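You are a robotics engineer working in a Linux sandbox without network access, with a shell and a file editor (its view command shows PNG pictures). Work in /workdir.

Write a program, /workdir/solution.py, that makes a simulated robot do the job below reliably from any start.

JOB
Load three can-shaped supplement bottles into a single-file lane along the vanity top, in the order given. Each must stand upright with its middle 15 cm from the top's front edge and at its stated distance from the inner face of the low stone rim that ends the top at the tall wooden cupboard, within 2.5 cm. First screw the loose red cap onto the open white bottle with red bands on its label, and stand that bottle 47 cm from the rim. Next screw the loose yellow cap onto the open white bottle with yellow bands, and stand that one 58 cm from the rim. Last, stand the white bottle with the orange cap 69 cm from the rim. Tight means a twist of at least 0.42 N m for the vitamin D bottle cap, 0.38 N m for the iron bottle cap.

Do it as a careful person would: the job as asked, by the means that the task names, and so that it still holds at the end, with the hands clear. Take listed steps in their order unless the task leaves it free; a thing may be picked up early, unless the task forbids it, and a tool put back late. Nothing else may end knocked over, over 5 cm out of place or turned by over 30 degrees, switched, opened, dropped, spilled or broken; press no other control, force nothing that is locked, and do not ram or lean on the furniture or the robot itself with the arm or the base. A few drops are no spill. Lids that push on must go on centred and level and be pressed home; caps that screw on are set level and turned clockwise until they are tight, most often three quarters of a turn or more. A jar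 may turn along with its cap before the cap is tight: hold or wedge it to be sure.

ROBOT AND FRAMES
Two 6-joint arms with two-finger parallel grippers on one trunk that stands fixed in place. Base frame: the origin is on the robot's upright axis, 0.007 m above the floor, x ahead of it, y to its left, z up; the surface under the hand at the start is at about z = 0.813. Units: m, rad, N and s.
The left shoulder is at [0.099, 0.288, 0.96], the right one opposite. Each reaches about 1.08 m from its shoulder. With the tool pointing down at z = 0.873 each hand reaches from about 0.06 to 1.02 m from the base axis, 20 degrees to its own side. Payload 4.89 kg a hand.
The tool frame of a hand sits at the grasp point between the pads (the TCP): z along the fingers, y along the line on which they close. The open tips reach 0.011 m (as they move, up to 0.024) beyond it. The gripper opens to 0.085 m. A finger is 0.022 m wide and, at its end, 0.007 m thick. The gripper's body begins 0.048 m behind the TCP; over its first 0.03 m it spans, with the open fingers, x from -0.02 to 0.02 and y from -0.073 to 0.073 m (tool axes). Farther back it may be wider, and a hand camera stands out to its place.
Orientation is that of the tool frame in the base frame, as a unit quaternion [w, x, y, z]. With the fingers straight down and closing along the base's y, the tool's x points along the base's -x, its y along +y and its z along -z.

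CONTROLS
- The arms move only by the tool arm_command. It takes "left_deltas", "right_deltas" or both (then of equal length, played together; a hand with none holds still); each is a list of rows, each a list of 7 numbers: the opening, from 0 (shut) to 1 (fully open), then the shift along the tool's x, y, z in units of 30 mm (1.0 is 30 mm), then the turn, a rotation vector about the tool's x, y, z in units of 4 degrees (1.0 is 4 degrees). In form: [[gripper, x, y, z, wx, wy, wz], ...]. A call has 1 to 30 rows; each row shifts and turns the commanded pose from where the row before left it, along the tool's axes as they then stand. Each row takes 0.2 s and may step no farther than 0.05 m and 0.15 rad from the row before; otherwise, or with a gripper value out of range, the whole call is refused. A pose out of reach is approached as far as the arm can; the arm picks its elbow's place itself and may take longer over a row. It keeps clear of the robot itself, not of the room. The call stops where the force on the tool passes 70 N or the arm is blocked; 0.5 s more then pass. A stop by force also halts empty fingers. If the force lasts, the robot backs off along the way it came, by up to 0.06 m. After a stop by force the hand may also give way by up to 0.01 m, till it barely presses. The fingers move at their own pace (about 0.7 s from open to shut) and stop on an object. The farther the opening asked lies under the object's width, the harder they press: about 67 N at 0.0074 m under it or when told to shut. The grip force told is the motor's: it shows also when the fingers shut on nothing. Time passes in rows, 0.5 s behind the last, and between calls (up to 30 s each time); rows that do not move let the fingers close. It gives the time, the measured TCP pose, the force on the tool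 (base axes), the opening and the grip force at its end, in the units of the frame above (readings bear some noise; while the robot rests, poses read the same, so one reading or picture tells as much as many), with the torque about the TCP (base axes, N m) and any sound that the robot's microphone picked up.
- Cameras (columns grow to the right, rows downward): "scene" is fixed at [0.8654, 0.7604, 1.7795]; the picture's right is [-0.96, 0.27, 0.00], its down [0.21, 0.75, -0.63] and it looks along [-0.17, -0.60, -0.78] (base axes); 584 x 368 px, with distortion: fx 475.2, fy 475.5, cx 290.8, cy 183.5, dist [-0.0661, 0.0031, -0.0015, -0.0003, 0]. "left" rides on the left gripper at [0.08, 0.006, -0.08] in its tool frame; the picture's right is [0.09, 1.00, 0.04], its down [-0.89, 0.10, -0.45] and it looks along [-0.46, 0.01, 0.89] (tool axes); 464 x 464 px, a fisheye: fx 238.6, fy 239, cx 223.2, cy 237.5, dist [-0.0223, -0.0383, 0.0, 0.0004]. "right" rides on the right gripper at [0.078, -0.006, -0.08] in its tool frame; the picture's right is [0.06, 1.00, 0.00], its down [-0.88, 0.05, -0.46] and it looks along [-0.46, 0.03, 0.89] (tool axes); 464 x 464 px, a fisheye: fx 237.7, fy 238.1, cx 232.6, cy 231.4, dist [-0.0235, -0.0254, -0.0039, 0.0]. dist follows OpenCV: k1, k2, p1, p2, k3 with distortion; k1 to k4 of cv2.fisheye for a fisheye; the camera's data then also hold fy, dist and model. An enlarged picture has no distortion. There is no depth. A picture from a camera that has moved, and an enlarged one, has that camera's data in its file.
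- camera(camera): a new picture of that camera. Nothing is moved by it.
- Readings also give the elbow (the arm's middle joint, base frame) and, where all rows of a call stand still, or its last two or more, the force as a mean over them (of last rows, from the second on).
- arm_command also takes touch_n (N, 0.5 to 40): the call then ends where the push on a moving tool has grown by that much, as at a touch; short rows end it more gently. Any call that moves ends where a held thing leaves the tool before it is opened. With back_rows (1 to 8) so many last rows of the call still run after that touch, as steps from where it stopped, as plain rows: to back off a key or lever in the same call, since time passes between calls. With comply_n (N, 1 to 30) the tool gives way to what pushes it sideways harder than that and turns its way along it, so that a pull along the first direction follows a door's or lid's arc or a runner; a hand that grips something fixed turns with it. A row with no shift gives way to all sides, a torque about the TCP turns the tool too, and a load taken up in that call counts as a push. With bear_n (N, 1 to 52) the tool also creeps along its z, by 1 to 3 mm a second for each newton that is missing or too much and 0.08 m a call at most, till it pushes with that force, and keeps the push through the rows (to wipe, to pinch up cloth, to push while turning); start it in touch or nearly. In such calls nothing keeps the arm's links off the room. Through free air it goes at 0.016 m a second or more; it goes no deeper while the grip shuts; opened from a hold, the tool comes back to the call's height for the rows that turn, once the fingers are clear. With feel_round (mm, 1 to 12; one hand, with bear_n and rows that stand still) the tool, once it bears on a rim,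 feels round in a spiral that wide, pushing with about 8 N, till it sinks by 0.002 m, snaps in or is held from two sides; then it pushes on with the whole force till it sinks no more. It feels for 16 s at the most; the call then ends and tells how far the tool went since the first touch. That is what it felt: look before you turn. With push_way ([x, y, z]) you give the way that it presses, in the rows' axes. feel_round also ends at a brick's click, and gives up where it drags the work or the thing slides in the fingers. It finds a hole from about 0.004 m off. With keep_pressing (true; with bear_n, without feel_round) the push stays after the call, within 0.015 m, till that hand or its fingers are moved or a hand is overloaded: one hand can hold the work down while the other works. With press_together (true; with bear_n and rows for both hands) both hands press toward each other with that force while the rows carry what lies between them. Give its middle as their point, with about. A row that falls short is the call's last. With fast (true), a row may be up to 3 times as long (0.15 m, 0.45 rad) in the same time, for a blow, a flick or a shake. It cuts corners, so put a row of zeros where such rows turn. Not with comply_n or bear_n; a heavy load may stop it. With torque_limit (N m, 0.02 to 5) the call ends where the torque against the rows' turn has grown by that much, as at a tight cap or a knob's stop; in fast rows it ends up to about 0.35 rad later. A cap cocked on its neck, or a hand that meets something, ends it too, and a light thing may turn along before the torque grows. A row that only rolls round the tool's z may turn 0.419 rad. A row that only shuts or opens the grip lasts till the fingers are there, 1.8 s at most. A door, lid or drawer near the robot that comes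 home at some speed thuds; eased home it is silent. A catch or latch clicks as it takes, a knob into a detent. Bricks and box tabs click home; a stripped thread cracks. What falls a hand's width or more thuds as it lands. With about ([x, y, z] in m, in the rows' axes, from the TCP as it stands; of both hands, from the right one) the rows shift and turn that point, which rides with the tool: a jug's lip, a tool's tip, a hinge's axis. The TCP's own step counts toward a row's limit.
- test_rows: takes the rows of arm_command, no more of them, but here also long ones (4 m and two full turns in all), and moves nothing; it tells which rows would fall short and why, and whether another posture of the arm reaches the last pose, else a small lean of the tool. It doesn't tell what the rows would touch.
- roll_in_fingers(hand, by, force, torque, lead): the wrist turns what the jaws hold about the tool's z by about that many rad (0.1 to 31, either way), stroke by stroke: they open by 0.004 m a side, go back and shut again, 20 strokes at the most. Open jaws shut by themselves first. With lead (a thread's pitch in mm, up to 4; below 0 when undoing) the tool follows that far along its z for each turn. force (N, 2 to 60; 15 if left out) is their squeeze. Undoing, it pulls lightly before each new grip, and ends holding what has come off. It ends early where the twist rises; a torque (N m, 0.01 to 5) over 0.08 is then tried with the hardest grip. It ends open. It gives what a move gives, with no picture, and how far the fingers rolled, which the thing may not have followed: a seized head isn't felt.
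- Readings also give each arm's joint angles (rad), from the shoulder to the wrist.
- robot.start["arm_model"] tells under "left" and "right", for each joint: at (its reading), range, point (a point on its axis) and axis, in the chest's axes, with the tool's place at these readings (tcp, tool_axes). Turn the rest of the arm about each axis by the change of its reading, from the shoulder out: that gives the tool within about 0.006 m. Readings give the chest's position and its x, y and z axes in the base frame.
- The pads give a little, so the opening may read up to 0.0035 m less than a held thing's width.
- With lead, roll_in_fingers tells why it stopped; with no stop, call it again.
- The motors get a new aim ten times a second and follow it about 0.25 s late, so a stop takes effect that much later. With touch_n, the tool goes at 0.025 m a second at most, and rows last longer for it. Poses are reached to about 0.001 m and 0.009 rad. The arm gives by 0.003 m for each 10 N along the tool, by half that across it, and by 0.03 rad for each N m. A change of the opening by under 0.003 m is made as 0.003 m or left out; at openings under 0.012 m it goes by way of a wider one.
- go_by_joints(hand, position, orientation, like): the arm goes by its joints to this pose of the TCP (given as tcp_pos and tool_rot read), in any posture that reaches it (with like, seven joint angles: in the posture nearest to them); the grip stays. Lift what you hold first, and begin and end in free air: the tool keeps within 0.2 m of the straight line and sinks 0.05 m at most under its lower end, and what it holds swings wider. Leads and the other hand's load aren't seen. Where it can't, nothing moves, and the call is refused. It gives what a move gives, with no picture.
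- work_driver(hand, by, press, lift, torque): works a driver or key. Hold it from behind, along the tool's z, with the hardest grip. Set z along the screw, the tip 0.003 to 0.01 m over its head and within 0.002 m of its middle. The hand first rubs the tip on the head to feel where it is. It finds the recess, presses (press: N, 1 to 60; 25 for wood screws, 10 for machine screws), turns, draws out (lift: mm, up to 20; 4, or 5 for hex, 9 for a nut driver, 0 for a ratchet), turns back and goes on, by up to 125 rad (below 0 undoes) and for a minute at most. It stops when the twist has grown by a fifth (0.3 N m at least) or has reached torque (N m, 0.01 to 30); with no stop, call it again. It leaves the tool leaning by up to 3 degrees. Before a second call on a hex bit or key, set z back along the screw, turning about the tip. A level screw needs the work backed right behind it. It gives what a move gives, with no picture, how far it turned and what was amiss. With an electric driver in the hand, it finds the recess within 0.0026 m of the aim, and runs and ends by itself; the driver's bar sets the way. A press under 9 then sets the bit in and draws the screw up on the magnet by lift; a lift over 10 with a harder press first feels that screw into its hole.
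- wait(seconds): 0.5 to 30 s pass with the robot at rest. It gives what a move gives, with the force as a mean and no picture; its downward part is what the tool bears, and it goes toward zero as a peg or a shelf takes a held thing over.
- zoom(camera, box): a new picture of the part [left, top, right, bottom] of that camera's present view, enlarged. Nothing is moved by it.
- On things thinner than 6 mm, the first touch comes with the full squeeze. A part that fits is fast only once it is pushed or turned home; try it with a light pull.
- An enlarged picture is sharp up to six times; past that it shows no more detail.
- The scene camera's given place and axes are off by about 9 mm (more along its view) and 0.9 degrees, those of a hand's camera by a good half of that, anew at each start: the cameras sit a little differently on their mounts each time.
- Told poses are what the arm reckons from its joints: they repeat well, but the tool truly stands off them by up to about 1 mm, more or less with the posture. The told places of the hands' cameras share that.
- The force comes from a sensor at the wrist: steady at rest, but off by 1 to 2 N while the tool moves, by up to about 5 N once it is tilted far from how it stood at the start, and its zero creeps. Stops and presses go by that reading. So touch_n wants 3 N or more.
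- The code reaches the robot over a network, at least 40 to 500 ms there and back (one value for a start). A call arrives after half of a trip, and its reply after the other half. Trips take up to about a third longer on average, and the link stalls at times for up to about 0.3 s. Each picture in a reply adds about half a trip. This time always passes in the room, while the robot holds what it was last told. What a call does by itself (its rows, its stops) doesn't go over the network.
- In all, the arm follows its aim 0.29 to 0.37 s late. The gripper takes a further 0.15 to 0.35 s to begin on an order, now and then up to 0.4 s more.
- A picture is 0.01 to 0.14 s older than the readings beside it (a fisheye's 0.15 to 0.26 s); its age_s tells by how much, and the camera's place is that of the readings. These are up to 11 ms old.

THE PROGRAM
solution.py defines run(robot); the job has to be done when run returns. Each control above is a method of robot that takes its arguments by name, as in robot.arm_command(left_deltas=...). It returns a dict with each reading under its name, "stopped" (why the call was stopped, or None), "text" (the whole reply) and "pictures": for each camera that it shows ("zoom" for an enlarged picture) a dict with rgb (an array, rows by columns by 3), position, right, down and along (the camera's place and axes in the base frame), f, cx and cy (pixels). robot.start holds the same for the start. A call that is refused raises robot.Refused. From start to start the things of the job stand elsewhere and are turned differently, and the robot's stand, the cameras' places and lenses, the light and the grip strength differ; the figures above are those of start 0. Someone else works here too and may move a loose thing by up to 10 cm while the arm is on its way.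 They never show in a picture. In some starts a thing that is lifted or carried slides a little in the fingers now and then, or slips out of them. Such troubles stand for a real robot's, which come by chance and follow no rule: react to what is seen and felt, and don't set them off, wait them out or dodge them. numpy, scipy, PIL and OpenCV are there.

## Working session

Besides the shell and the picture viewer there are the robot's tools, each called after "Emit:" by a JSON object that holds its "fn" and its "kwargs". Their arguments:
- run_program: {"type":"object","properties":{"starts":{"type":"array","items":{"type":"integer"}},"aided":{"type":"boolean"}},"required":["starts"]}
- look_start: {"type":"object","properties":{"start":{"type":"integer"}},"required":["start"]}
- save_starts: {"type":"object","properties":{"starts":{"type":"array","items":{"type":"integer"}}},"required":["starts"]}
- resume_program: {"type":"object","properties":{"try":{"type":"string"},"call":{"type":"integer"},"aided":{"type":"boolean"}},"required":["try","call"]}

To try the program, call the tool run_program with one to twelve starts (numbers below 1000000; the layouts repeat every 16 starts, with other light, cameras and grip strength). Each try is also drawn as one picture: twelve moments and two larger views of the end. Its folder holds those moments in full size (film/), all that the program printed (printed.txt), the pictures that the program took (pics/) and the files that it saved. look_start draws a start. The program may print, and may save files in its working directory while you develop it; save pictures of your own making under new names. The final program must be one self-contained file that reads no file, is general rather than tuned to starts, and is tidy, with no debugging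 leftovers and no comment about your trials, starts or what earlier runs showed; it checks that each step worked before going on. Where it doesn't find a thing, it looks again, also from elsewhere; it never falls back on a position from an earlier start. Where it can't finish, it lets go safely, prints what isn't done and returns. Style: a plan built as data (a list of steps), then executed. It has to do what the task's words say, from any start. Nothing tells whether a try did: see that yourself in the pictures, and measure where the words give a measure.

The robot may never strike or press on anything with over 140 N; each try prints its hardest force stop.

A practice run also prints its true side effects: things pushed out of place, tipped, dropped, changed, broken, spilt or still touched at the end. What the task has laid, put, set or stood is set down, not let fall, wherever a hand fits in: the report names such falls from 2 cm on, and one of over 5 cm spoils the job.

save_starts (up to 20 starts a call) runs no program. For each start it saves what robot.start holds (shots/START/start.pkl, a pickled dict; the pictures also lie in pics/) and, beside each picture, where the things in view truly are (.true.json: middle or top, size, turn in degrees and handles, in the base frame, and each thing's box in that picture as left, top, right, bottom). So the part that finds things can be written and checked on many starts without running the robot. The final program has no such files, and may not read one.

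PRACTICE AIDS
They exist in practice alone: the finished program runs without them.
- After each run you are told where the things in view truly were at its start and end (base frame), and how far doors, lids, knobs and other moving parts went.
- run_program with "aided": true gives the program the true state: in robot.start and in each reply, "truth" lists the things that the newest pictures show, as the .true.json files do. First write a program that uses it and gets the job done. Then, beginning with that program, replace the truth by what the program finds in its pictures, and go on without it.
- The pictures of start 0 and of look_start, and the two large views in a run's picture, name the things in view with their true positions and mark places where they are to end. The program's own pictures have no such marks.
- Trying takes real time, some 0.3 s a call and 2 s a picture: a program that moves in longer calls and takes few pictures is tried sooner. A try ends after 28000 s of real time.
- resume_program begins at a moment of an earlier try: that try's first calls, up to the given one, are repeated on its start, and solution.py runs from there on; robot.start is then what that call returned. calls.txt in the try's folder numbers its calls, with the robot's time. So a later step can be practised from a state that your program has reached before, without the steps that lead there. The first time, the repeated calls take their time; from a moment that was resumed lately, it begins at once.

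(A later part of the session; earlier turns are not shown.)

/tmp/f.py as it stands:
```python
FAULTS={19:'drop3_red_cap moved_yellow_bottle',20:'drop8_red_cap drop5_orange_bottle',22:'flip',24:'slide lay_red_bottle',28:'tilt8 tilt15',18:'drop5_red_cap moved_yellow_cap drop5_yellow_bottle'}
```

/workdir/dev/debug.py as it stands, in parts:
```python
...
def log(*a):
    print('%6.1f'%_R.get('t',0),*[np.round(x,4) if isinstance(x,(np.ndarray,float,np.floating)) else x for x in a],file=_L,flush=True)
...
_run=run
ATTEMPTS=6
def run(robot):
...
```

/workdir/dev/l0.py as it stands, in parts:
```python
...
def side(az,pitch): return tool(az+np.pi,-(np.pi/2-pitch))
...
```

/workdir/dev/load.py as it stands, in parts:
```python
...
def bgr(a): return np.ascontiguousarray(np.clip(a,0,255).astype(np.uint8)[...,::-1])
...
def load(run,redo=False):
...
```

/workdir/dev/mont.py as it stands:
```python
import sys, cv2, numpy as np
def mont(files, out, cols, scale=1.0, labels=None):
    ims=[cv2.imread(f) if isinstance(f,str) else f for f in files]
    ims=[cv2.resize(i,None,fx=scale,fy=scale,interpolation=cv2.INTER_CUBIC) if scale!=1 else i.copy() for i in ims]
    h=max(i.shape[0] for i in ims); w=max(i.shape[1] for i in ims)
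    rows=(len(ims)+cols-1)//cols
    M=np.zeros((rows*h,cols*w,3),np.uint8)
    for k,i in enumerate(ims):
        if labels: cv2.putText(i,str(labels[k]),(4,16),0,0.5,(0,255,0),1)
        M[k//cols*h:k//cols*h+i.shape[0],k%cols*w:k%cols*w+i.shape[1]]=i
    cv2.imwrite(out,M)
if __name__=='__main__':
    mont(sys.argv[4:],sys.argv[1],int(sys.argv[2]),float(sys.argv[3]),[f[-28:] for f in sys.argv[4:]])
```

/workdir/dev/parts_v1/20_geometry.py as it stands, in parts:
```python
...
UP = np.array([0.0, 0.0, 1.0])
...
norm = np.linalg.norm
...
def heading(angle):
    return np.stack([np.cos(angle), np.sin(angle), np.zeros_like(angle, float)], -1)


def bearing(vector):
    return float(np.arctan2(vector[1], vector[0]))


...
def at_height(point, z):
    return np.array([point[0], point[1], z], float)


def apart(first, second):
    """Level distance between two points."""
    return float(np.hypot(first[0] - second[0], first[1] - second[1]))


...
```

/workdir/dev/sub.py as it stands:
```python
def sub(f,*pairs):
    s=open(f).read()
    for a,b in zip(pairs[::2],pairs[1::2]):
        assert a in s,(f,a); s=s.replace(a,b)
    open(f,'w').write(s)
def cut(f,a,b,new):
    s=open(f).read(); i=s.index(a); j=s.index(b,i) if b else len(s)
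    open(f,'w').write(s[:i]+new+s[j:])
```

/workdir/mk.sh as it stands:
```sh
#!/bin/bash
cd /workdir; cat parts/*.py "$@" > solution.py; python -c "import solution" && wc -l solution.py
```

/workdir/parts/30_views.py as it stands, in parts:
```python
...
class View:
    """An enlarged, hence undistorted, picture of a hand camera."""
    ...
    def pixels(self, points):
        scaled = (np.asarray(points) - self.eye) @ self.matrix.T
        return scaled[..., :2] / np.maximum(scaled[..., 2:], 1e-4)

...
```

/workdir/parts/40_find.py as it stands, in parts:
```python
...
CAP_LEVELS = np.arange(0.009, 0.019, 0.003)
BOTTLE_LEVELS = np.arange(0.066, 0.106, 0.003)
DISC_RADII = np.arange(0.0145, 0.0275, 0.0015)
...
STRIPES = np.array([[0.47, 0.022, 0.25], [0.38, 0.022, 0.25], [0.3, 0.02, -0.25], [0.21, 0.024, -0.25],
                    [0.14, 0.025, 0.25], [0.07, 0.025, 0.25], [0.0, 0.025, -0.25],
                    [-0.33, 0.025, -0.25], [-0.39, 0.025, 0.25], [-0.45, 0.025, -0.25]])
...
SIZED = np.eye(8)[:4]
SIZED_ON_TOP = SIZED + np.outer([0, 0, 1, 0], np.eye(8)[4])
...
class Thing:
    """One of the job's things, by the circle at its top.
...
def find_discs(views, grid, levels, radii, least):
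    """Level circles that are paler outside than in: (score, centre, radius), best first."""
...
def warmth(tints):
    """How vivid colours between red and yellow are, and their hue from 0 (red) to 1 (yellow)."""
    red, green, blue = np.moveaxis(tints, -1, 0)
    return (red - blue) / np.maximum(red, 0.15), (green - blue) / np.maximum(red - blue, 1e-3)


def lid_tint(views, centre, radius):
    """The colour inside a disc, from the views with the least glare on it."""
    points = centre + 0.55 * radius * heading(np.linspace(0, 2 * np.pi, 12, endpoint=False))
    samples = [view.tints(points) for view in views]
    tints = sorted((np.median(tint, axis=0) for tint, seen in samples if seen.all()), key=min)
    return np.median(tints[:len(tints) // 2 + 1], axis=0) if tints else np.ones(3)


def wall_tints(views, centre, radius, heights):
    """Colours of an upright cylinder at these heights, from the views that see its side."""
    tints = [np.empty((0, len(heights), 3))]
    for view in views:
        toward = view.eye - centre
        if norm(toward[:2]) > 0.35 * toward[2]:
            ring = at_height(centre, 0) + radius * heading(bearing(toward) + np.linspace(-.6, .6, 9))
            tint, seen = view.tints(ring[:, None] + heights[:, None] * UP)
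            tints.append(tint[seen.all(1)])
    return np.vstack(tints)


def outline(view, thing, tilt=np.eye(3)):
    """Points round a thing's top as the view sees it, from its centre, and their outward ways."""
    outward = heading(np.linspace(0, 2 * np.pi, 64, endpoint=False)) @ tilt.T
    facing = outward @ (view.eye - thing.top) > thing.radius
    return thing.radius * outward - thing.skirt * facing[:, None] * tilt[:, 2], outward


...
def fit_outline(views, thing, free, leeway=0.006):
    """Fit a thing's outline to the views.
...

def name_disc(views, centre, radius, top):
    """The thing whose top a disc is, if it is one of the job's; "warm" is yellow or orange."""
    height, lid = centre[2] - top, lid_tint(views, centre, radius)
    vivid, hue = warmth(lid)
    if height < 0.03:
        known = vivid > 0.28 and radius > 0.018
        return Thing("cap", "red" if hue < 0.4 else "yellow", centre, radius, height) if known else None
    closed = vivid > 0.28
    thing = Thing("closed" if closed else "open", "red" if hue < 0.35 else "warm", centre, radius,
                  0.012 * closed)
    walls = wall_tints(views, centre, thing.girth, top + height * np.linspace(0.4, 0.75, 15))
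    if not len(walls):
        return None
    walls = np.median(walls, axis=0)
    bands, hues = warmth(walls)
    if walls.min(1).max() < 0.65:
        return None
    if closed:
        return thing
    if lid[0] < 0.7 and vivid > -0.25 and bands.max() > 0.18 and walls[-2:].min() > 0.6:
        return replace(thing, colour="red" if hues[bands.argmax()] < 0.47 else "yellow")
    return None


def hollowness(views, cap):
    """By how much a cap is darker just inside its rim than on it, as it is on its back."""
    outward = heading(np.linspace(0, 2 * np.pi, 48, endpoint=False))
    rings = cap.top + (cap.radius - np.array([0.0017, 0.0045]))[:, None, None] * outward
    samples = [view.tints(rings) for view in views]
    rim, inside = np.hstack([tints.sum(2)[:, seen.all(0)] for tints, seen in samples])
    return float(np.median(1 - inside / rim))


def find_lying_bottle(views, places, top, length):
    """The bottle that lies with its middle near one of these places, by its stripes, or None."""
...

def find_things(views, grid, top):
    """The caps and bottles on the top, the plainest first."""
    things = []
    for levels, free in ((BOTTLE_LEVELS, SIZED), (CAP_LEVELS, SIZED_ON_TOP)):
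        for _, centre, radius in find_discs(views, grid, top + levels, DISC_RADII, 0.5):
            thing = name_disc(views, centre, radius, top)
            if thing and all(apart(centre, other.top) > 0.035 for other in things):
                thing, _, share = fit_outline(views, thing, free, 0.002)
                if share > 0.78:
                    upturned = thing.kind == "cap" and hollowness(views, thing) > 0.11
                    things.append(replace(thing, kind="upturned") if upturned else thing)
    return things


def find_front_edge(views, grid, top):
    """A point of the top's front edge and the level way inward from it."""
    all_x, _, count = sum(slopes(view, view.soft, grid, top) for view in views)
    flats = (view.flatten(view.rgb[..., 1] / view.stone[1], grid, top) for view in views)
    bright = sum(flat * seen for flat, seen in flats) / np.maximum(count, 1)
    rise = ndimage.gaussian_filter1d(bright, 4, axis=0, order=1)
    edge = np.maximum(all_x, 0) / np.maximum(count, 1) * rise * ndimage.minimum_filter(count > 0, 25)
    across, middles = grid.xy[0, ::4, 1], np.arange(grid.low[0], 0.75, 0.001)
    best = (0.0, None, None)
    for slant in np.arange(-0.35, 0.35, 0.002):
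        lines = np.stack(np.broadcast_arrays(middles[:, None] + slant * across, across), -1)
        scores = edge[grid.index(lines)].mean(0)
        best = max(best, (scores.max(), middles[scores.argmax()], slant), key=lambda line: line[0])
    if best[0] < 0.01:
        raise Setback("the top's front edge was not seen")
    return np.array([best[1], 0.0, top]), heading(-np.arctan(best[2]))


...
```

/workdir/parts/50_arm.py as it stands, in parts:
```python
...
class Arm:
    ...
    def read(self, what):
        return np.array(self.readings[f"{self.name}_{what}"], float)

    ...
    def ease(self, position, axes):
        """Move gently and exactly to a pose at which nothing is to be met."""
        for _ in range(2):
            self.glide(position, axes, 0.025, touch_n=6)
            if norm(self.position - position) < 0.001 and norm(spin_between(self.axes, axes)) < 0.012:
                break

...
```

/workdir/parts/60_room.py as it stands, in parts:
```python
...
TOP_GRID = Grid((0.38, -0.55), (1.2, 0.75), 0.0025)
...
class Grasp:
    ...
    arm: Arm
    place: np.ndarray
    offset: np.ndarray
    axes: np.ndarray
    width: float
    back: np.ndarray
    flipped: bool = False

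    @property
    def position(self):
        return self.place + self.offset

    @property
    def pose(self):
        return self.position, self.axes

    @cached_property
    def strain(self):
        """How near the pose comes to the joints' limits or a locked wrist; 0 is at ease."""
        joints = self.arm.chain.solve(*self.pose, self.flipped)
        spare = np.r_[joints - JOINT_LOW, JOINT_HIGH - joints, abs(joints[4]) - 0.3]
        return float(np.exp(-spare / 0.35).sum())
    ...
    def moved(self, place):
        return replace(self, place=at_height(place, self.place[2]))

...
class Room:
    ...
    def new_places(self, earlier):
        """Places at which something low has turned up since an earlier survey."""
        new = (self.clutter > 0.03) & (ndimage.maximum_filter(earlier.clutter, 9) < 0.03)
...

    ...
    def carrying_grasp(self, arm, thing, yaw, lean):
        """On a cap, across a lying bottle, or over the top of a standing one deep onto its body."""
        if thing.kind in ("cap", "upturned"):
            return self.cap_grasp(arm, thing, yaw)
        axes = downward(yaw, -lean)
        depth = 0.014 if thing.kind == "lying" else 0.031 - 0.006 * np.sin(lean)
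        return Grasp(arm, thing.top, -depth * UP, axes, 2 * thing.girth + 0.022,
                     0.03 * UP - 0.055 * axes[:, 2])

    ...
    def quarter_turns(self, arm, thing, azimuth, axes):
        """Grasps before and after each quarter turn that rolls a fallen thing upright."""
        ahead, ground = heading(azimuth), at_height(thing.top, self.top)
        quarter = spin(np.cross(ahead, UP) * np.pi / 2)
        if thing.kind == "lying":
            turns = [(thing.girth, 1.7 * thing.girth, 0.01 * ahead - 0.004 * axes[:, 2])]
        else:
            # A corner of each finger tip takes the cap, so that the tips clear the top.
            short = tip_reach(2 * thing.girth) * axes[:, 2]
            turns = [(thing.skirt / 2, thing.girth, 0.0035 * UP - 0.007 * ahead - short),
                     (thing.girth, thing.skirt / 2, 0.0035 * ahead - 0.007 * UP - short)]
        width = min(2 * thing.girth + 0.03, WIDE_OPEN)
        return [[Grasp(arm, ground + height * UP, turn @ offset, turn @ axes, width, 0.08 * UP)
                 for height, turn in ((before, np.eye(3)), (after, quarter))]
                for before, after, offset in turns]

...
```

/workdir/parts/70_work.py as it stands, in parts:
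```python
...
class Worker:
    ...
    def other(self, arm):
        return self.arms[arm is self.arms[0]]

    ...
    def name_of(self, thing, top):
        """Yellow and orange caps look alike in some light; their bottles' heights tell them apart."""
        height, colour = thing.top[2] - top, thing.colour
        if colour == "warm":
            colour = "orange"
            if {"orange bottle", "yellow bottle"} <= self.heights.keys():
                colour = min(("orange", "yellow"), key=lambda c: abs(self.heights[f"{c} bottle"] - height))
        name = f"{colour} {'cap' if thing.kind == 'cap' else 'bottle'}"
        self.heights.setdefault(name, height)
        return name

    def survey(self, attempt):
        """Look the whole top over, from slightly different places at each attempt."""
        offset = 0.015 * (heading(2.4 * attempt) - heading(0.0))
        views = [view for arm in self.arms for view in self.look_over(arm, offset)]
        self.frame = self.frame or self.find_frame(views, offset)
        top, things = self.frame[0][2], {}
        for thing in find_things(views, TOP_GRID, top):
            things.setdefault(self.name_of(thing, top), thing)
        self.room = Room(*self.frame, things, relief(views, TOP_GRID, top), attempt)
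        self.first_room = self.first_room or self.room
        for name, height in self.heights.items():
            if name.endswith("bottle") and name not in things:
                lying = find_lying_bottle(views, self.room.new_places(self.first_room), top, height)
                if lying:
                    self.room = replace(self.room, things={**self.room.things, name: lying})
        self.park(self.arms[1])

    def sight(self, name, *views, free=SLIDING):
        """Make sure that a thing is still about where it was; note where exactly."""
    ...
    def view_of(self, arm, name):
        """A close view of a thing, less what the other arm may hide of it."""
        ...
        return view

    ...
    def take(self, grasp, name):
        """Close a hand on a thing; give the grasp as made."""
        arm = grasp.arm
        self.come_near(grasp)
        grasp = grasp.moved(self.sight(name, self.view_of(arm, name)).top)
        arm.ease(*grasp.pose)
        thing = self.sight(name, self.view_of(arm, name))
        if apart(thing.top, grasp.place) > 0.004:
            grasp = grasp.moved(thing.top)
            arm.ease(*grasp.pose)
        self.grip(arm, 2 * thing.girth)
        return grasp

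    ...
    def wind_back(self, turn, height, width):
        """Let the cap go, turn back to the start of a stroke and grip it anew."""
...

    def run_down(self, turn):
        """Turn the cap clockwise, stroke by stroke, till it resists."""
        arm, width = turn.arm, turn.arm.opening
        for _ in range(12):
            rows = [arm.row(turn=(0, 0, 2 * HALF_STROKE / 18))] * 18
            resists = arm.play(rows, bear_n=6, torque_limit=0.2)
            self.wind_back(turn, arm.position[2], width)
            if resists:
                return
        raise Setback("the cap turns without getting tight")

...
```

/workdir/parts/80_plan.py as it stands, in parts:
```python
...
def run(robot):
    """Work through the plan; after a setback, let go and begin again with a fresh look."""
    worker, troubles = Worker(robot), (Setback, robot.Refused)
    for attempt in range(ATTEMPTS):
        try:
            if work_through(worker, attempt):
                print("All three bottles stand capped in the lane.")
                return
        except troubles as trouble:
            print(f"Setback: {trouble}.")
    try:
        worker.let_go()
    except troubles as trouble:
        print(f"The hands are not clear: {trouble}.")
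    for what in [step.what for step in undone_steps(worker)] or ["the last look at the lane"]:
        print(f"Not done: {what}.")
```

```bash
cd /workdir && cat > /tmp/a.py <<'EOF'
exec(open('/workdir/dev/load.py').read())
R=pickle.load(open('/tmp/feat.pkl','rb'))
P=[]
for r in R:
    w=r['walls']; vivid=warmth(r['lid'])[0]
    if r['kind']=='cap': ok=vivid>.25 and r['r']>.018 and r['h']<.02
    elif w is None: ok=False
    else:
        ok=w.min(1).max()>.7 and warmth(w)[0].max()>.18
        ok&=r['r']>.018 if r['kind']=='closed' else r['lid'][0]<.65 and vivid>-.25
    if ok: P.append(r)
P.sort(key=lambda r:r['score']+r['share']); print(len(P))
for r in P:
    if 1.1<r['score']+r['share']<1.92: print(r['run'],r['n'],r['kind'],r['top'].round(2),*['%s %.3f'%(k,r[k]) for k in('score','share','h','r')],r['lid'].round(2))
from collections import Counter
print(Counter((r['run'][4:]+'/'+r['n']) for r in P if r['score']+r['share']>1.45 and r['run'][:3]>'011'))
print(Counter(r['run'] for r in P if r['score']+r['share']>1.45 and r['run'][:3]<='011'))
print(sum(r['score']>.7 for r in R)/56)
EOF
python /tmp/a.py; ls runs/015_start24/pics | grep "^4[67]"; sed -n 470,478p runs/015_start24/calls.txt
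```

```text
297
008_start14  cap [1.06 0.35 0.84] score 0.504 share 0.629 h 0.015 r 0.025 [1.01 0.98 0.36]
014_start162 1 cap [ 0.62 -0.2   0.82] score 0.695 share 0.496 h -0.001 r 0.022 [0.84 0.68 0.36]
015_start19 1 cap [0.59 0.29 0.82] score 0.861 share 0.807 h 0.010 r 0.022 [0.45 0.21 0.25]
015_start18 1 cap [0.66 0.09 0.83] score 0.931 share 0.865 h 0.013 r 0.021 [0.44 0.18 0.22]
008_start12  open [0.55 0.07 0.9 ] score 1.060 share 0.784 h 0.079 r 0.016 [0.42 0.4  0.41]
008_start14  closed [0.99 0.02 0.9 ] score 0.973 share 0.899 h 0.077 r 0.022 [1.   0.81 0.36]
008_start15  cap [0.75 0.08 0.84] score 0.996 share 0.907 h 0.012 r 0.022 [0.8  0.39 0.47]
010_start1 1 closed [0.55 0.08 0.89] score 0.979 share 0.937 h 0.083 r 0.022 [0.75 0.32 0.37]
008_start5  closed [ 0.92 -0.12  0.9 ] score 0.990 share 0.926 h 0.077 r 0.022 [1.   0.92 0.37]
Counter({'start172/0': 10, 'start162/0': 10, 'start4/0': 10, 'start19/1': 5, 'start18/1': 5, 'start15/0': 5, 'start171/0': 5, 'start24/0': 5, 'start11/0': 5, 'start8/0': 5, 'start7/0': 5, 'start173/0': 5, 'start6/0': 5, 'start24/1': 5, 'start22/1': 5, 'start2/0': 5, 'start3/0': 5, 'start22/0': 5, 'start28/0': 5, 'start18/0': 5, 'start170/0': 5, 'start13/0': 5, 'start160/0': 5, 'start20/1': 5, 'start20/0': 5, 'start19/0': 5, 'start174/0': 5, 'start172/1': 4, 'start162/1': 4, 'start4/1': 4, 'start20/2': 4, 'start20/3': 3})
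Counter({'011_start0': 10, '010_start1': 9, '011_start14': 9, '011_start5': 8, '011_start9': 8, '008_start12': 5, '008_start14': 5, '008_start15': 5, '008_start5': 5, '009_start32': 5, '008_start0': 5, '008_start10': 5, '009_start5': 5, '009_start2': 5, '009_start9': 5, '009_start14': 5})
7.803571428571429
460_zoom.json
460_zoom.png
462_zoom.json
462_zoom.png
464_zoom.json
464_zoom.png
466_zoom.json
466_zoom.png
468_zoom.json
468_zoom.png
470_zoom.json
470_zoom.png
472_zoom.json
472_zoom.png
475_zoom.json
475_zoom.png
477_zoom.json
477_zoom.png
479_zoom.json
479_zoom.png
470 956.3 s go_by_joints
471 957.4 s wait
472 960.9 s go_by_joints
473 962.0 s wait
474 963.7 s arm_command
475 966.7 s arm_command
476 966.8 s zoom
477 968.3 s arm_command
478 970.7 s arm_command
```

```bash
cd /workdir && cat > /tmp/e.py <<'EOF'
exec(open('/workdir/dev/sub.py').read())
f='/workdir/parts/40_find.py'
cut(f,'def name_disc','def hollowness','''def fit_disc(views, centre, radius, top):
    """The cap or bottle that would have this disc as its top, and the share of its outline that shows."""
    red, _, blue = lid_tint(views, centre, radius)
    if centre[2] - top < 0.03:
        thing, free = Thing("cap", "", centre, radius, centre[2] - top), SIZED_ON_TOP
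    elif red - blue > 0.22:
        thing, free = Thing("closed", "", centre, radius, 0.012), SIZED
    else:
        thing, free = Thing("open", "", centre, radius, 0.0), SIZED
    thing, _, share = fit_outline(views, thing, free, 0.002)
    return thing, share


def colour_of(views, thing, top):
    """A cap's or an open bottle's colour, "warm" being yellow or orange; None if not of the job."""
    lid = lid_tint(views, thing.top, thing.radius)
    vivid, hue = warmth(lid)
    if thing.kind != "open" and (vivid < 0.25 or thing.radius < 0.018):
        return None
    if thing.kind == "cap":
        return "red" if hue < 0.43 else "yellow"
    walls = wall_tints(views, thing, top + (thing.top[2] - top) * np.linspace(0.4, 0.8, 17))
    bands, hues = warmth(walls)
    if walls.min(1).max() < 0.7 or bands.max() < 0.18:
        return None
    if thing.kind == "closed":
        return "red" if hue < 0.35 else "warm"
    if lid[0] > 0.65 or vivid < -0.25:
        return None
    return "red" if hues[bands.argmax()] < 0.45 else "yellow"


''')
cut(f,'def wall_tints','def outline','''def wall_tints(views, bottle, heights):
    """Colours of a standing bottle at these heights, from the views that see its side."""
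    tints = []
    for view in views:
        toward = view.eye - bottle.top
        if norm(toward[:2]) > 0.35 * toward[2]:
            ring = bottle.girth * heading(bearing(toward) + np.linspace(-0.6, 0.6, 9))
            tint, seen = view.tints(at_height(bottle.top, 0) + ring[:, None] + heights[:, None] * UP)
            tints += list(tint[seen.all(1)])
    return np.median(tints, axis=0) if tints else np.zeros((len(heights), 3))


''')
cut(f,'def find_things','def find_front_edge','''def find_things(views, grid, top):
    """The caps and bottles on the top, the plainest first."""
    things = []
    for levels in (BOTTLE_LEVELS, CAP_LEVELS):
        for score, centre, radius in find_discs(views, grid, top + levels, DISC_RADII, 0.62):
            if any(apart(centre, other.top) < 0.035 for other in things):
                continue
            thing, share = fit_disc(views, centre, radius, top)
            thing.colour = colour_of(views, thing, top)
            if thing.colour and score + share > 1.42:
                upturned = thing.kind == "cap" and hollowness(views, thing) > 0.11
                things.append(replace(thing, kind="upturned") if upturned else thing)
    return things


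''')
sub('/workdir/parts/70_work.py',"""'cap' if thing.kind == 'cap' else""","""'cap' if thing.is_cap else""")
sub('/workdir/parts/60_room.py','if thing.kind in ("cap", "upturned"):','if thing.is_cap:')
sub(f,'''    @property
    def girth(self):''','''    @property
    def is_cap(self):
        return self.kind in ("cap", "upturned")

    @property
    def girth(self):''')
EOF
python /tmp/e.py; python dev/mont.py view/a.jpg 3 1 runs/015_start24/pics/472_zoom.png runs/015_start24/pics/475_zoom.png runs/015_start24/pics/477_zoom.png; cat runs/015_start24/pics/475_zoom.json
```

```text
{"position": [0.7826, -0.004, 1.2025], "right": [0.2485, -0.9686, 0.0056], "down": [-0.9666, -0.2484, -0.0637], "along": [0.0631, 0.0104, -0.998], "f": 307.4, "cx": 231.8, "cy": 358.8, "age_s": 0.225}
```

View /workdir/view/a.jpg

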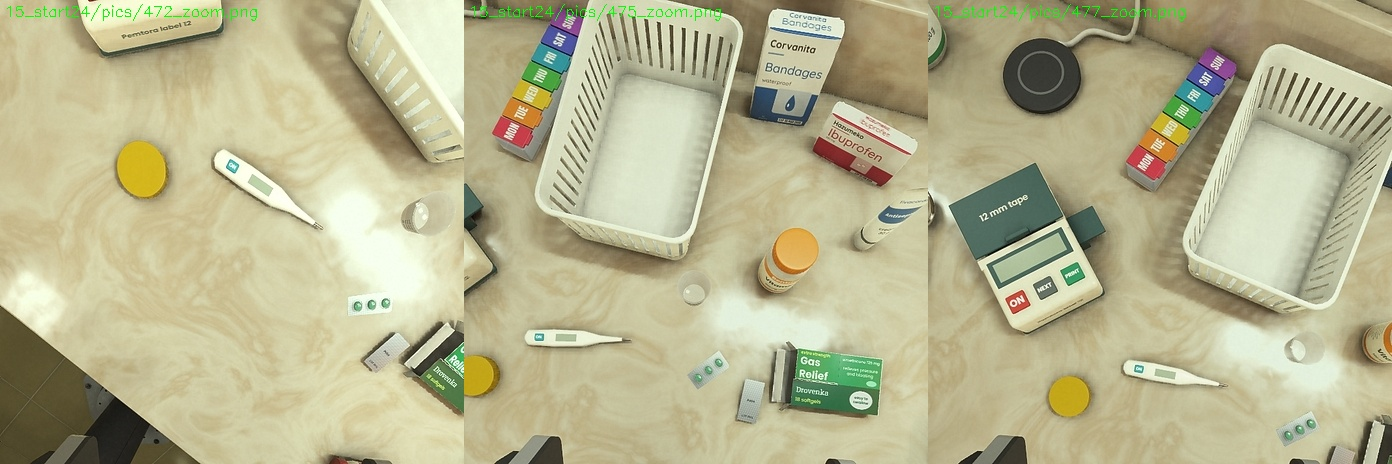

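```bash
cd /workdir && cat > /tmp/a.py <<'EOF'
exec(open('/workdir/dev/plan.py').read())
import json
F=[]
for f in sorted(glob.glob('runs/015_start24/pics/*_zoom.json')):
    j=json.load(open(f))
    if int(f.split('/')[-1][:3])>480 and j['position'][2]<1.1: F.append(f); print(f,j)
SV,top=survey('015_start24',2)
st=pickle.load(open('/workdir/shots/8/start.pkl','rb'))
ims=[]
for f in F:
    j=json.load(open(f)); j['rgb']=cv2.imread(f[:-4]+'png')[...,::-1]
    v=View(j,SV[-1].mount); print(v.stone)
    t=find_lying_bottle([v],[(.638,-.201)],top,.08); print(t)
    t=find_lying_bottle(SV,[(.638,-.201)],top,.08); print(t)
    im=bgr(v.rgb).copy(); ahead=heading(t.azimuth); ri=np.linspace(-1.4,1.4,7)[:,None]; outward=UP*np.cos(ri)+np.cross(UP,ahead)*np.sin(ri)
    P=at_height(t.top,top+.025)+.08*STRIPES[:,:1,None]*ahead+STRIPES[:,1:2,None]*outward
    for p,s in zip(v.pixels(P).reshape(-1,2),(np.sum((v.eye-P)*outward,-1)>.05).ravel()): cv2.circle(im,tuple(int(x) for x in p),2,(0,255,0) if s else (255,0,0),-1)
    ims.append(im)
mont(ims,'view/a.jpg',3)
EOF
python /tmp/a.py
```

```text
runs/015_start24/pics/528_zoom.json {'position': [0.5741, -0.0919, 0.9186], 'right': [0.8598, 0.5085, 0.0464], 'down': [0.0987, -0.2544, 0.9621], 'along': [0.5009, -0.8226, -0.269], 'f': 446.5, 'cx': 243.6, 'cy': 294.1, 'age_s': 0.181}
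runs/015_start24/pics/614_zoom.json {'position': [0.5742, -0.092, 0.9188], 'right': [0.8599, 0.5084, 0.0457], 'down': [0.0995, -0.2548, 0.9619], 'along': [0.5006, -0.8227, -0.2697], 'f': 448.6, 'cx': 242.1, 'cy': 294.1, 'age_s': 0.208}
runs/015_start24/pics/701_zoom.json {'position': [0.5757, -0.0914, 0.9184], 'right': [0.8732, 0.4852, 0.0467], 'down': [0.0906, -0.2555, 0.9625], 'along': [0.479, -0.8361, -0.2671], 'f': 445.5, 'cx': 240.7, 'cy': 295.3, 'age_s': 0.205}
runs/015_start24/pics/787_zoom.json {'position': [0.5772, -0.0961, 0.9476], 'right': [0.8753, 0.4819, 0.0401], 'down': [0.2129, -0.4583, 0.8629], 'along': [0.4342, -0.7468, -0.5037], 'f': 485.6, 'cx': 236.8, 'cy': 269.3, 'age_s': 0.18}
[206. 214. 181.]
Thing(kind='lying', colour='any', top=array([ 0.634     , -0.199     ,  0.86367804]), radius=0.0225, skirt=0.012, azimuth=np.float64(2.0984609527920615))
Thing(kind='lying', colour='any', top=array([ 0.637     , -0.201     ,  0.86367804]), radius=0.0225, skirt=0.012, azimuth=np.float64(2.0943951023931953))
[208. 215. 182.]
None
Thing(kind='lying', colour='any', top=array([ 0.637     , -0.201     ,  0.86367804]), radius=0.0225, skirt=0.012, azimuth=np.float64(2.0943951023931953))
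[204. 212. 179.]
Thing(kind='lying', colour='any', top=array([ 0.633     , -0.199     ,  0.86367804]), radius=0.0225, skirt=0.012, azimuth=np.float64(2.0234609527920613))
Thing(kind='lying', colour='any', top=array([ 0.637     , -0.201     ,  0.86367804]), radius=0.0225, skirt=0.012, azimuth=np.float64(2.0943951023931953))
[215. 222. 187.]
Thing(kind='lying', colour='any', top=array([ 0.635     , -0.2       ,  0.86367804]), radius=0.0225, skirt=0.012, azimuth=np.float64(2.103460952792061))
Thing(kind='lying', colour='any', top=array([ 0.637     , -0.201     ,  0.86367804]), radius=0.0225, skirt=0.012, azimuth=np.float64(2.0943951023931953))
```

View /workdir/view/a.jpg

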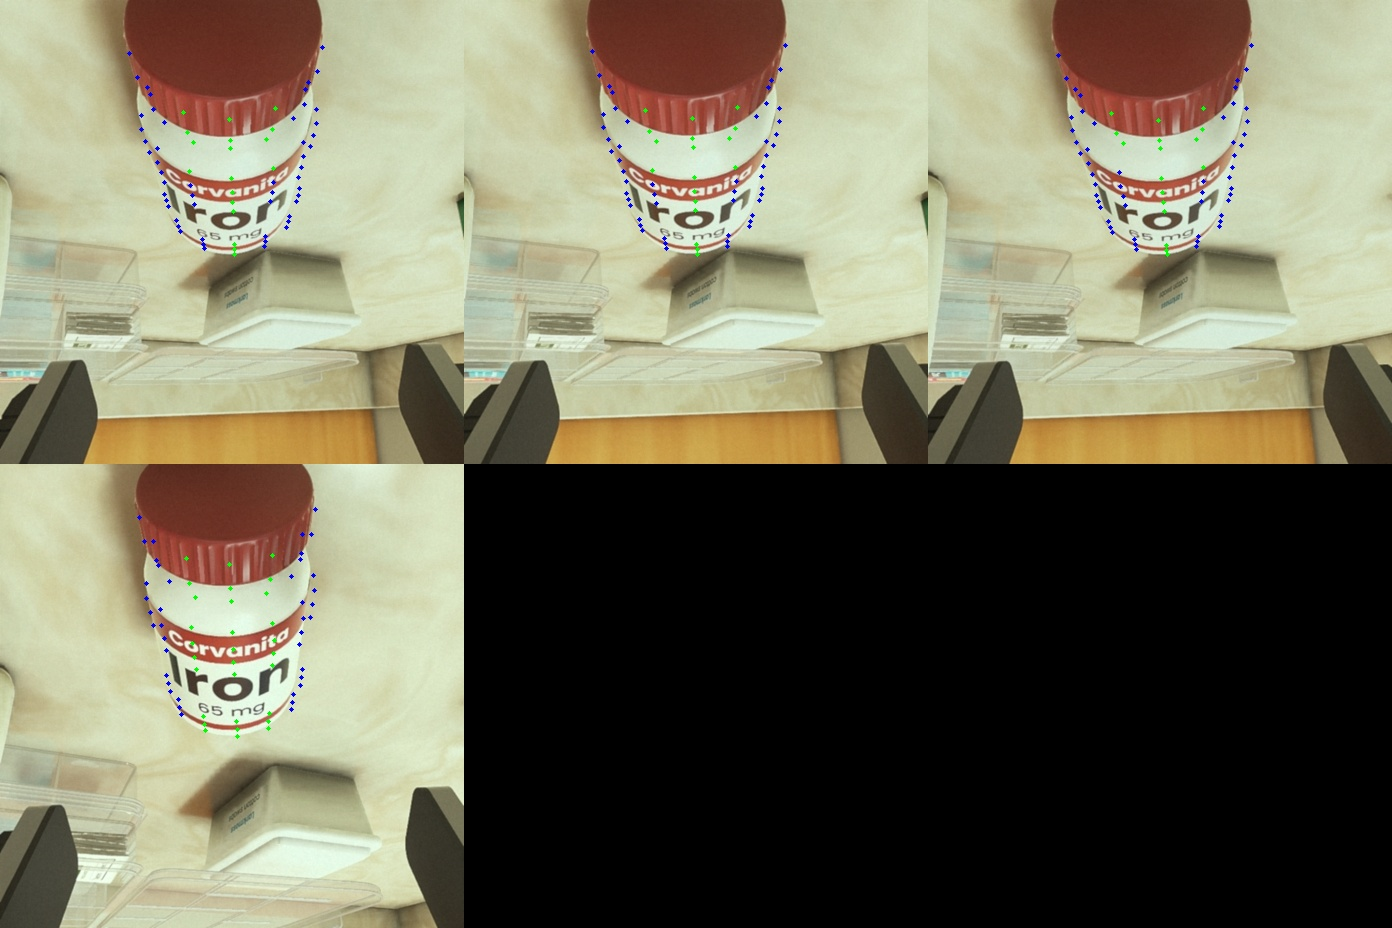

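```bash
cd /workdir && cat > /tmp/e.py <<'EOF'
exec(open('/workdir/dev/sub.py').read())
sub('/workdir/parts/60_room.py','turn @ axes, width, 0.08 * UP)','turn @ axes, width, 0.16 * UP)')
sub('/workdir/parts/70_work.py','''        for name, height in self.heights.items():
            if name.endswith("bottle") and name not in things:
                lying = find_lying_bottle(views, self.room.new_places(self.first_room), top, height)
                if lying:
                    self.room = replace(self.room, things={**self.room.things, name: lying})
''','''        for name in sorted((self.tight | {"orange bottle"}) & (self.heights.keys() - things.keys())):
            places = self.room.new_places(self.first_room)
            lying = find_lying_bottle(views, places, top, self.heights[name])
            if lying:
                self.room = replace(self.room, things={**self.room.things, name: lying})
''')
EOF
python /tmp/e.py; cat > /tmp/a.py <<'EOF'
exec(open('/workdir/dev/load.py').read())
import re
ims=[];lab=[];S=[]
for d in sorted(glob.glob('runs/01[2-5]*')):
    L=open(d+'/log.txt').read().split('\n')
    for a,b in zip(L,L[1:]):
        m=re.search(r'fit (\d+) cap',b)
        if m and ('set_cap_on/ease' in a or 'set_cap_on/bear' in a):
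            n=int(m[1]); S.append((d,n)); print(d,b[6:])
            ims.append(cv2.imread(d+'/f%03d.jpg'%n)); lab.append(d[5:]+' '+b[-4:])
pickle.dump(S,open('/tmp/inhand.pkl','wb'))
mont(ims,'view/a.jpg',7,.42,lab)
EOF
python /tmp/a.py
```

```text
runs/012_start15  fit 7 cap red 1 2 top [0.5434 0.2549 0.9379] d_mm [ 0.2 -0.5  0. ] r 0.0219 tilt 0.0 share 0.84
runs/012_start15  fit 20 cap yellow 1 2 top [ 0.7398 -0.0041  0.9465] d_mm [-0.3 -3.6  0. ] r 0.0241 tilt 0.0 share 0.56
runs/012_start3  fit 7 cap red 1 2 top [0.5853 0.2195 0.9277] d_mm [0.  0.6 0. ] r 0.0218 tilt 0.0 share 0.94
runs/012_start3  fit 20 cap yellow 1 2 top [0.5624 0.3527 0.9354] d_mm [0.5 0.3 0. ] r 0.024 tilt 0.0 share 1.0
runs/012_start4  fit 7 cap red 1 2 top [0.5904 0.0111 0.946 ] d_mm [-0.4  0.3  0. ] r 0.0214 tilt 0.0 share 0.74
runs/012_start4  fit 23 cap yellow 1 2 top [0.5912 0.3203 0.9527] d_mm [ 0.1 -0.2  0. ] r 0.0239 tilt 0.0 share 0.94
runs/012_start6  fit 7 cap red 1 2 top [0.6721 0.1339 0.9355] d_mm [-0.1  0.1  0. ] r 0.0218 tilt 0.0 share 0.59
runs/012_start6  fit 23 cap yellow 1 2 top [0.6591 0.2902 0.9429] d_mm [-0. -0.  0.] r 0.024 tilt 0.0 share 0.71
runs/012_start7  fit 7 cap red 1 2 top [0.6328 0.1839 0.9326] d_mm [-0.6  0.7  0. ] r 0.0217 tilt 0.0 share 0.62
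runs/012_start7  fit 26 cap yellow 1 2 top [0.6199 0.3699 0.9417] d_mm [0.1 0.3 0. ] r 0.0239 tilt 0.0 share 0.94
runs/012_start8  fit 10 cap red 1 2 top [0.5809 0.2909 0.9276] d_mm [ 0.1 -0.   0. ] r 0.0218 tilt 0.0 share 0.58
runs/012_start8  fit 26 cap yellow 1 2 top [0.5793 0.3701 0.9362] d_mm [0.1 0.  0. ] r 0.0241 tilt 0.0 share 0.97
runs/013_start11  fit 7 cap red 1 2 top [0.6692 0.0448 0.9364] d_mm [ 0.2 -0.6  0. ] r 0.0218 tilt 0.0 share 0.74
runs/013_start11  fit 20 cap yellow 1 2 top [0.575  0.1832 0.9456] d_mm [-0.   0.3  0. ] r 0.024 tilt 0.0 share 1.0
runs/013_start160  fit 10 cap red 1 2 top [0.6202 0.2908 0.9281] d_mm [ 0.2 -0.2  0. ] r 0.0218 tilt 0.0 share 0.88
runs/013_start160  fit 23 cap yellow 1 2 top [0.532  0.3654 0.9344] d_mm [0.1 0.4 0. ] r 0.0239 tilt 0.0 share 0.97
runs/013_start162  fit 7 cap red 1 2 top [0.5866 0.0043 0.9295] d_mm [ 0.1 -0.3  0. ] r 0.0219 tilt 0.0 share 0.88
runs/013_start162  fit 20 cap yellow 1 2 top [0.6211 0.1417 0.9391] d_mm [ 0.2 -0.4  0. ] r 0.024 tilt 0.0 share 0.97
runs/013_start171  fit 7 cap red 1 2 top [0.6689 0.047  0.9367] d_mm [ 0.5 -0.2  0. ] r 0.022 tilt 0.0 share 0.61
runs/013_start171  fit 20 cap yellow 1 2 top [0.5738 0.1834 0.9458] d_mm [-0.1 -0.2  0. ] r 0.0241 tilt 0.0 share 1.0
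runs/013_start172  fit 7 cap red 1 2 top [0.5506 0.0735 0.9337] d_mm [-0.1 -0.4  0. ] r 0.0218 tilt 0.0 share 0.94
runs/013_start172  fit 20 cap yellow 1 2 top [0.5844 0.2542 0.9418] d_mm [0.1 0.1 0. ] r 0.024 tilt 0.0 share 0.94
runs/013_start173  fit 7 cap red 1 2 top [0.6705 0.2984 0.9269] d_mm [-0.4  0.3  0. ] r 0.0218 tilt 0.0 share 0.82
runs/013_start173  fit 26 cap yellow 1 2 top [0.6201 0.4093 0.9352] d_mm [-0.2 -0.3  0. ] r 0.024 tilt 0.0 share 0.94
runs/013_start2  fit 7 cap red 1 2 top [0.5867 0.0052 0.9319] d_mm [-0.1 -0.2  0. ] r 0.0219 tilt 0.0 share 0.81
runs/013_start2  fit 20 cap yellow 1 2 top [0.6202 0.1425 0.9397] d_mm [-0.4  0.   0. ] r 0.0241 tilt 0.0 share 0.97
runs/015_start20  fit 14 cap red 1 2 top [0.5893 0.0105 0.9295] d_mm [0.3 0.5 0. ] r 0.0218 tilt 0.0 share 0.89
runs/015_start20  fit 30 cap yellow 1 2 top [0.5943 0.3211 0.9377] d_mm [-0.1 -1.9  0. ] r 0.0239 tilt 0.0 share 0.6
runs/015_start20  fit 38 cap yellow 1 2 top [0.5938 0.3225 0.9378] d_mm [ 0.  -0.1  0. ] r 0.0238 tilt 0.0 share 0.92
runs/015_start24  fit 10 cap red 1 2 top [0.5801 0.2889 0.9124] d_mm [ 0.  -0.2  0. ] r 0.0219 tilt 0.0 share 0.88
runs/015_start24  fit 24 cap red 1 2 top [0.6209 0.2503 0.9124] d_mm [0.1 0.5 0. ] r 0.022 tilt 0.0 share 0.88
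```

View /workdir/view/a.jpg

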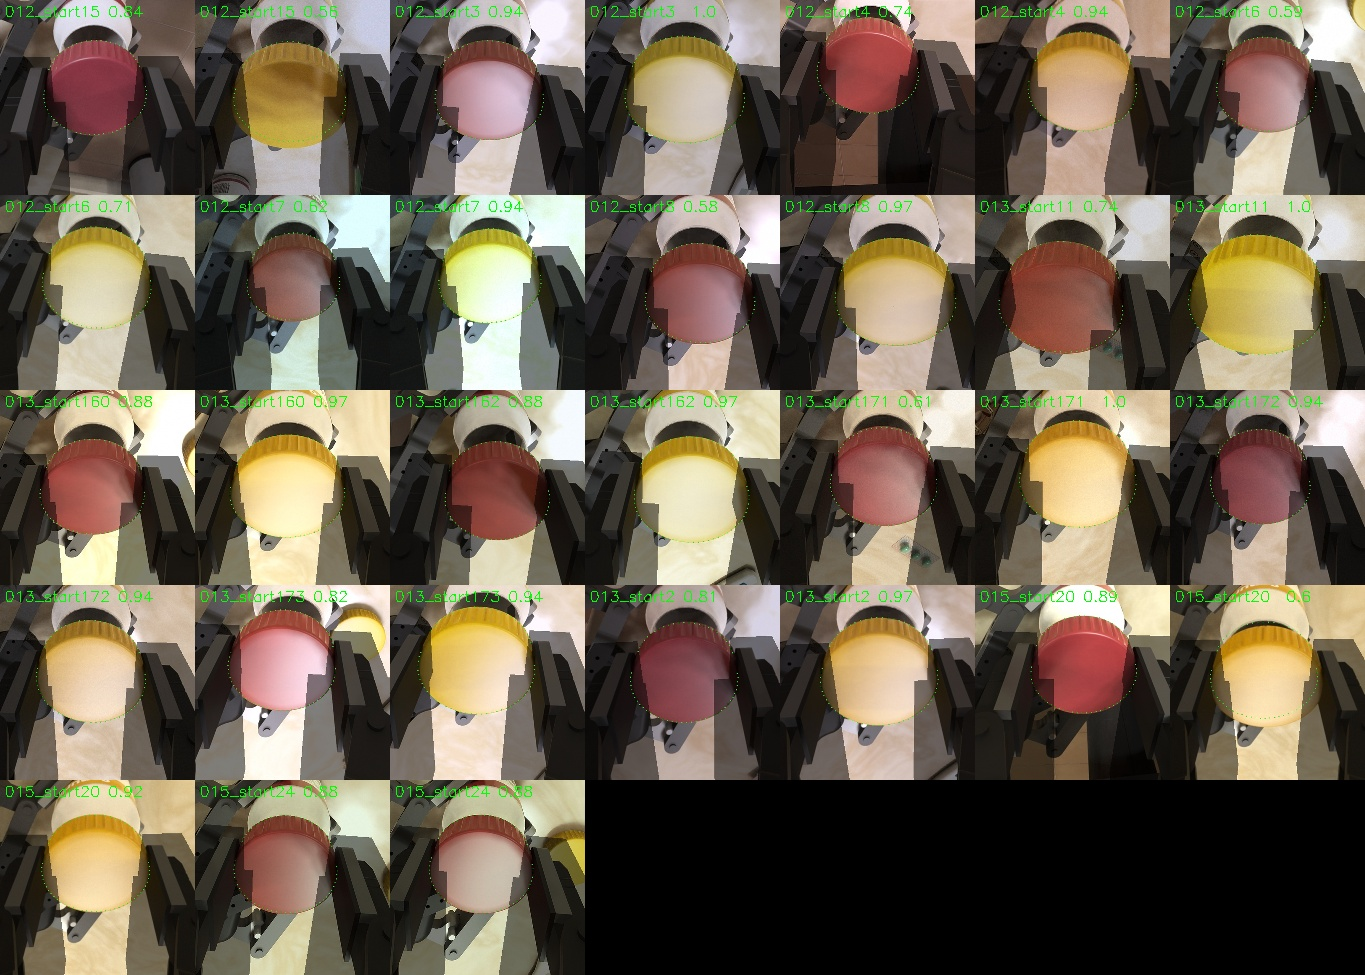

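```bash
cd /workdir && cat > /tmp/e.py <<'EOF'
exec(open('/workdir/dev/sub.py').read())
sub('/workdir/parts/70_work.py','''        grasp = grasp.moved(self.sight(name, self.view_of(arm, name)).top)
        arm.ease(*grasp.pose)
        thing = self.sight''','''        for remaining in (0.65, 0):
            grasp = grasp.moved(self.sight(name, self.view_of(arm, name)).top)
            arm.ease(grasp.position + remaining * grasp.back, grasp.axes)
        thing = self.sight''',
'''"""Close a hand on a thing; give the grasp as made."""''','''"""Close a hand on a thing, watching it on the way in; give the grasp as made."""''',
'''self.wind_back(turn, arm.position[2], width)
            if''','''self.wind_back(turn, max(arm.position[2], turn.position[2] + 0.001), width)
            if''')
sub('/workdir/parts/80_plan.py','(Setback, robot.Refused)','(Setback, robot.Refused, ValueError)')
EOF
python /tmp/e.py; grep -h "run_down/wind_back/\|wind_back/ease\|fit .* open .* 2 4" runs/015_start28/log.txt | cut -c1-110 | grep -v "jaws\|run_down/wind_back/glide" | head -14
cat > /tmp/a.py <<'EOF'
exec(open('/workdir/dev/load.py').read())
for run,n in(('015_start24',0),('015_start19',1),('015_start18',1),('015_start22',1),('014_start162',1)):
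    V,top=survey(run,n); t=time.time(); T=find_things(V,TOP_GRID,top); print(run,[(x.kind,x.colour,round(hollowness(V,x),2) if x.is_cap else '') for x in T],round(time.time()-t,1))
EOF
python /tmp/a.py
echo "FAULTS={19:'drop3_red_cap moved_yellow_bottle',24:'lay_red_bottle',18:'drop5_red_cap moved_yellow_cap drop5_yellow_bottle',26:'',30:'',21:'drop5_yellow_cap lay_orange_bottle',23:'drop8_yellow_cap lay_yellow_bottle',25:''}" > /tmp/f.py; ./mk.sh dev/debug.py /tmp/f.py dev/faults.py
```

```text
 224.5 fit 2 open red 2 4 top [0.5516 0.074  0.8992] d_mm [1.1 1.3 0.9] r 0.017 tilt 0.0 share 1.0
 281.8 #123 wind_back/ease/glide l [0.5515 0.0737 0.9201] o 0.0534 g 0.1 F [0.1, -0.2, -0.4] Tz 0.0 {'touch_n'
 299.1 #129 wind_back/ease/glide l [0.5518 0.0742 0.9189] o 0.0538 g 0.0 F [0.4, 0.0, -1.1] Tz 0.0 {'touch_n':
 316.2 #135 wind_back/ease/glide l [0.5518 0.0738 0.9178] o 0.0538 g 0.0 F [0.1, -0.1, -0.7] Tz 0.0 {'touch_n'
 333.8 #141 wind_back/ease/glide l [0.5518 0.0737 0.9169] o 0.0534 g 0.1 F [0.3, 0.6, -0.4] Tz 0.0 {'touch_n':
 349.9 #147 wind_back/ease/glide l [0.5517 0.0742 0.9159] o 0.0534 g 0.0 F [0.7, -0.5, 0.4] Tz 0.01 {'touch_n'
 370.1 #158 wind_back/ease/glide l [0.5524 0.0746 0.9165] o 0.0534 g 0.1 F [0.3, -0.2, 0.0] Tz 0.01 {'touch_n'
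 372.3 #159 wind_back/ease/glide l [0.5509 0.0741 0.9168] o 0.0534 g 0.0 F [0.8, -0.5, -0.2] Tz 0.0 {'touch_n'
 493.1 fit 13 open yellow 2 4 top [0.5848 0.253  0.9072] d_mm [1.  1.3 0.7] r 0.019 tilt 0.0 share 1.0
 571.6 #235 wind_back/ease/glide l [0.5845 0.253  0.9267] o 0.0581 g 0.1 F [0.7, -0.4, -0.3] Tz -0.01 {'touch_
 589.1 #241 wind_back/ease/glide l [0.5847 0.2527 0.926 ] o 0.0577 g 0.0 F [1.1, 0.3, -0.5] Tz 0.0 {'touch_n':
 606.7 #247 wind_back/ease/glide l [0.5851 0.2527 0.9255] o 0.0581 g 0.1 F [1.1, -0.6, -0.5] Tz 0.0 {'touch_n'
 624.8 #253 wind_back/ease/glide l [0.5847 0.2528 0.9237] o 0.0581 g 0.0 F [1.3, -0.3, -0.2] Tz 0.0 {'touch_n'
 641.0 #259 wind_back/ease/glide l [0.5849 0.2534 0.9232] o 0.0577 g 0.1 F [1.2, -0.3, 0.0] Tz 0.01 {'touch_n'
015_start24 [('open', 'red', ''), ('closed', 'warm', ''), ('open', 'yellow', ''), ('cap', 'yellow', 0.03), ('cap', 'red', -0.02)] 8.0
015_start19 [('open', 'yellow', ''), ('open', 'red', ''), ('closed', 'warm', ''), ('cap', 'yellow', 0.03), ('upturned', 'red', 0.44)] 7.4
015_start18 [('open', 'yellow', ''), ('open', 'red', ''), ('closed', 'warm', ''), ('cap', 'yellow', 0.02), ('upturned', 'red', 0.39)] 8.1
015_start22 [('open', 'yellow', ''), ('open', 'red', ''), ('closed', 'warm', ''), ('cap', 'yellow', 0.02), ('upturned', 'red', 0.36)] 9.0
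014_start162 [('open', 'yellow', ''), ('open', 'red', ''), ('upturned', 'yellow', 0.28), ('upturned', 'red', 0.45)] 9.8
1754 solution.py
```

```bash
cd /workdir && sed -i 's/^ATTEMPTS=6/ATTEMPTS=8/' dev/debug.py && ./mk.sh dev/debug.py /tmp/f.py dev/faults.py
```

```text
1754 solution.py
```

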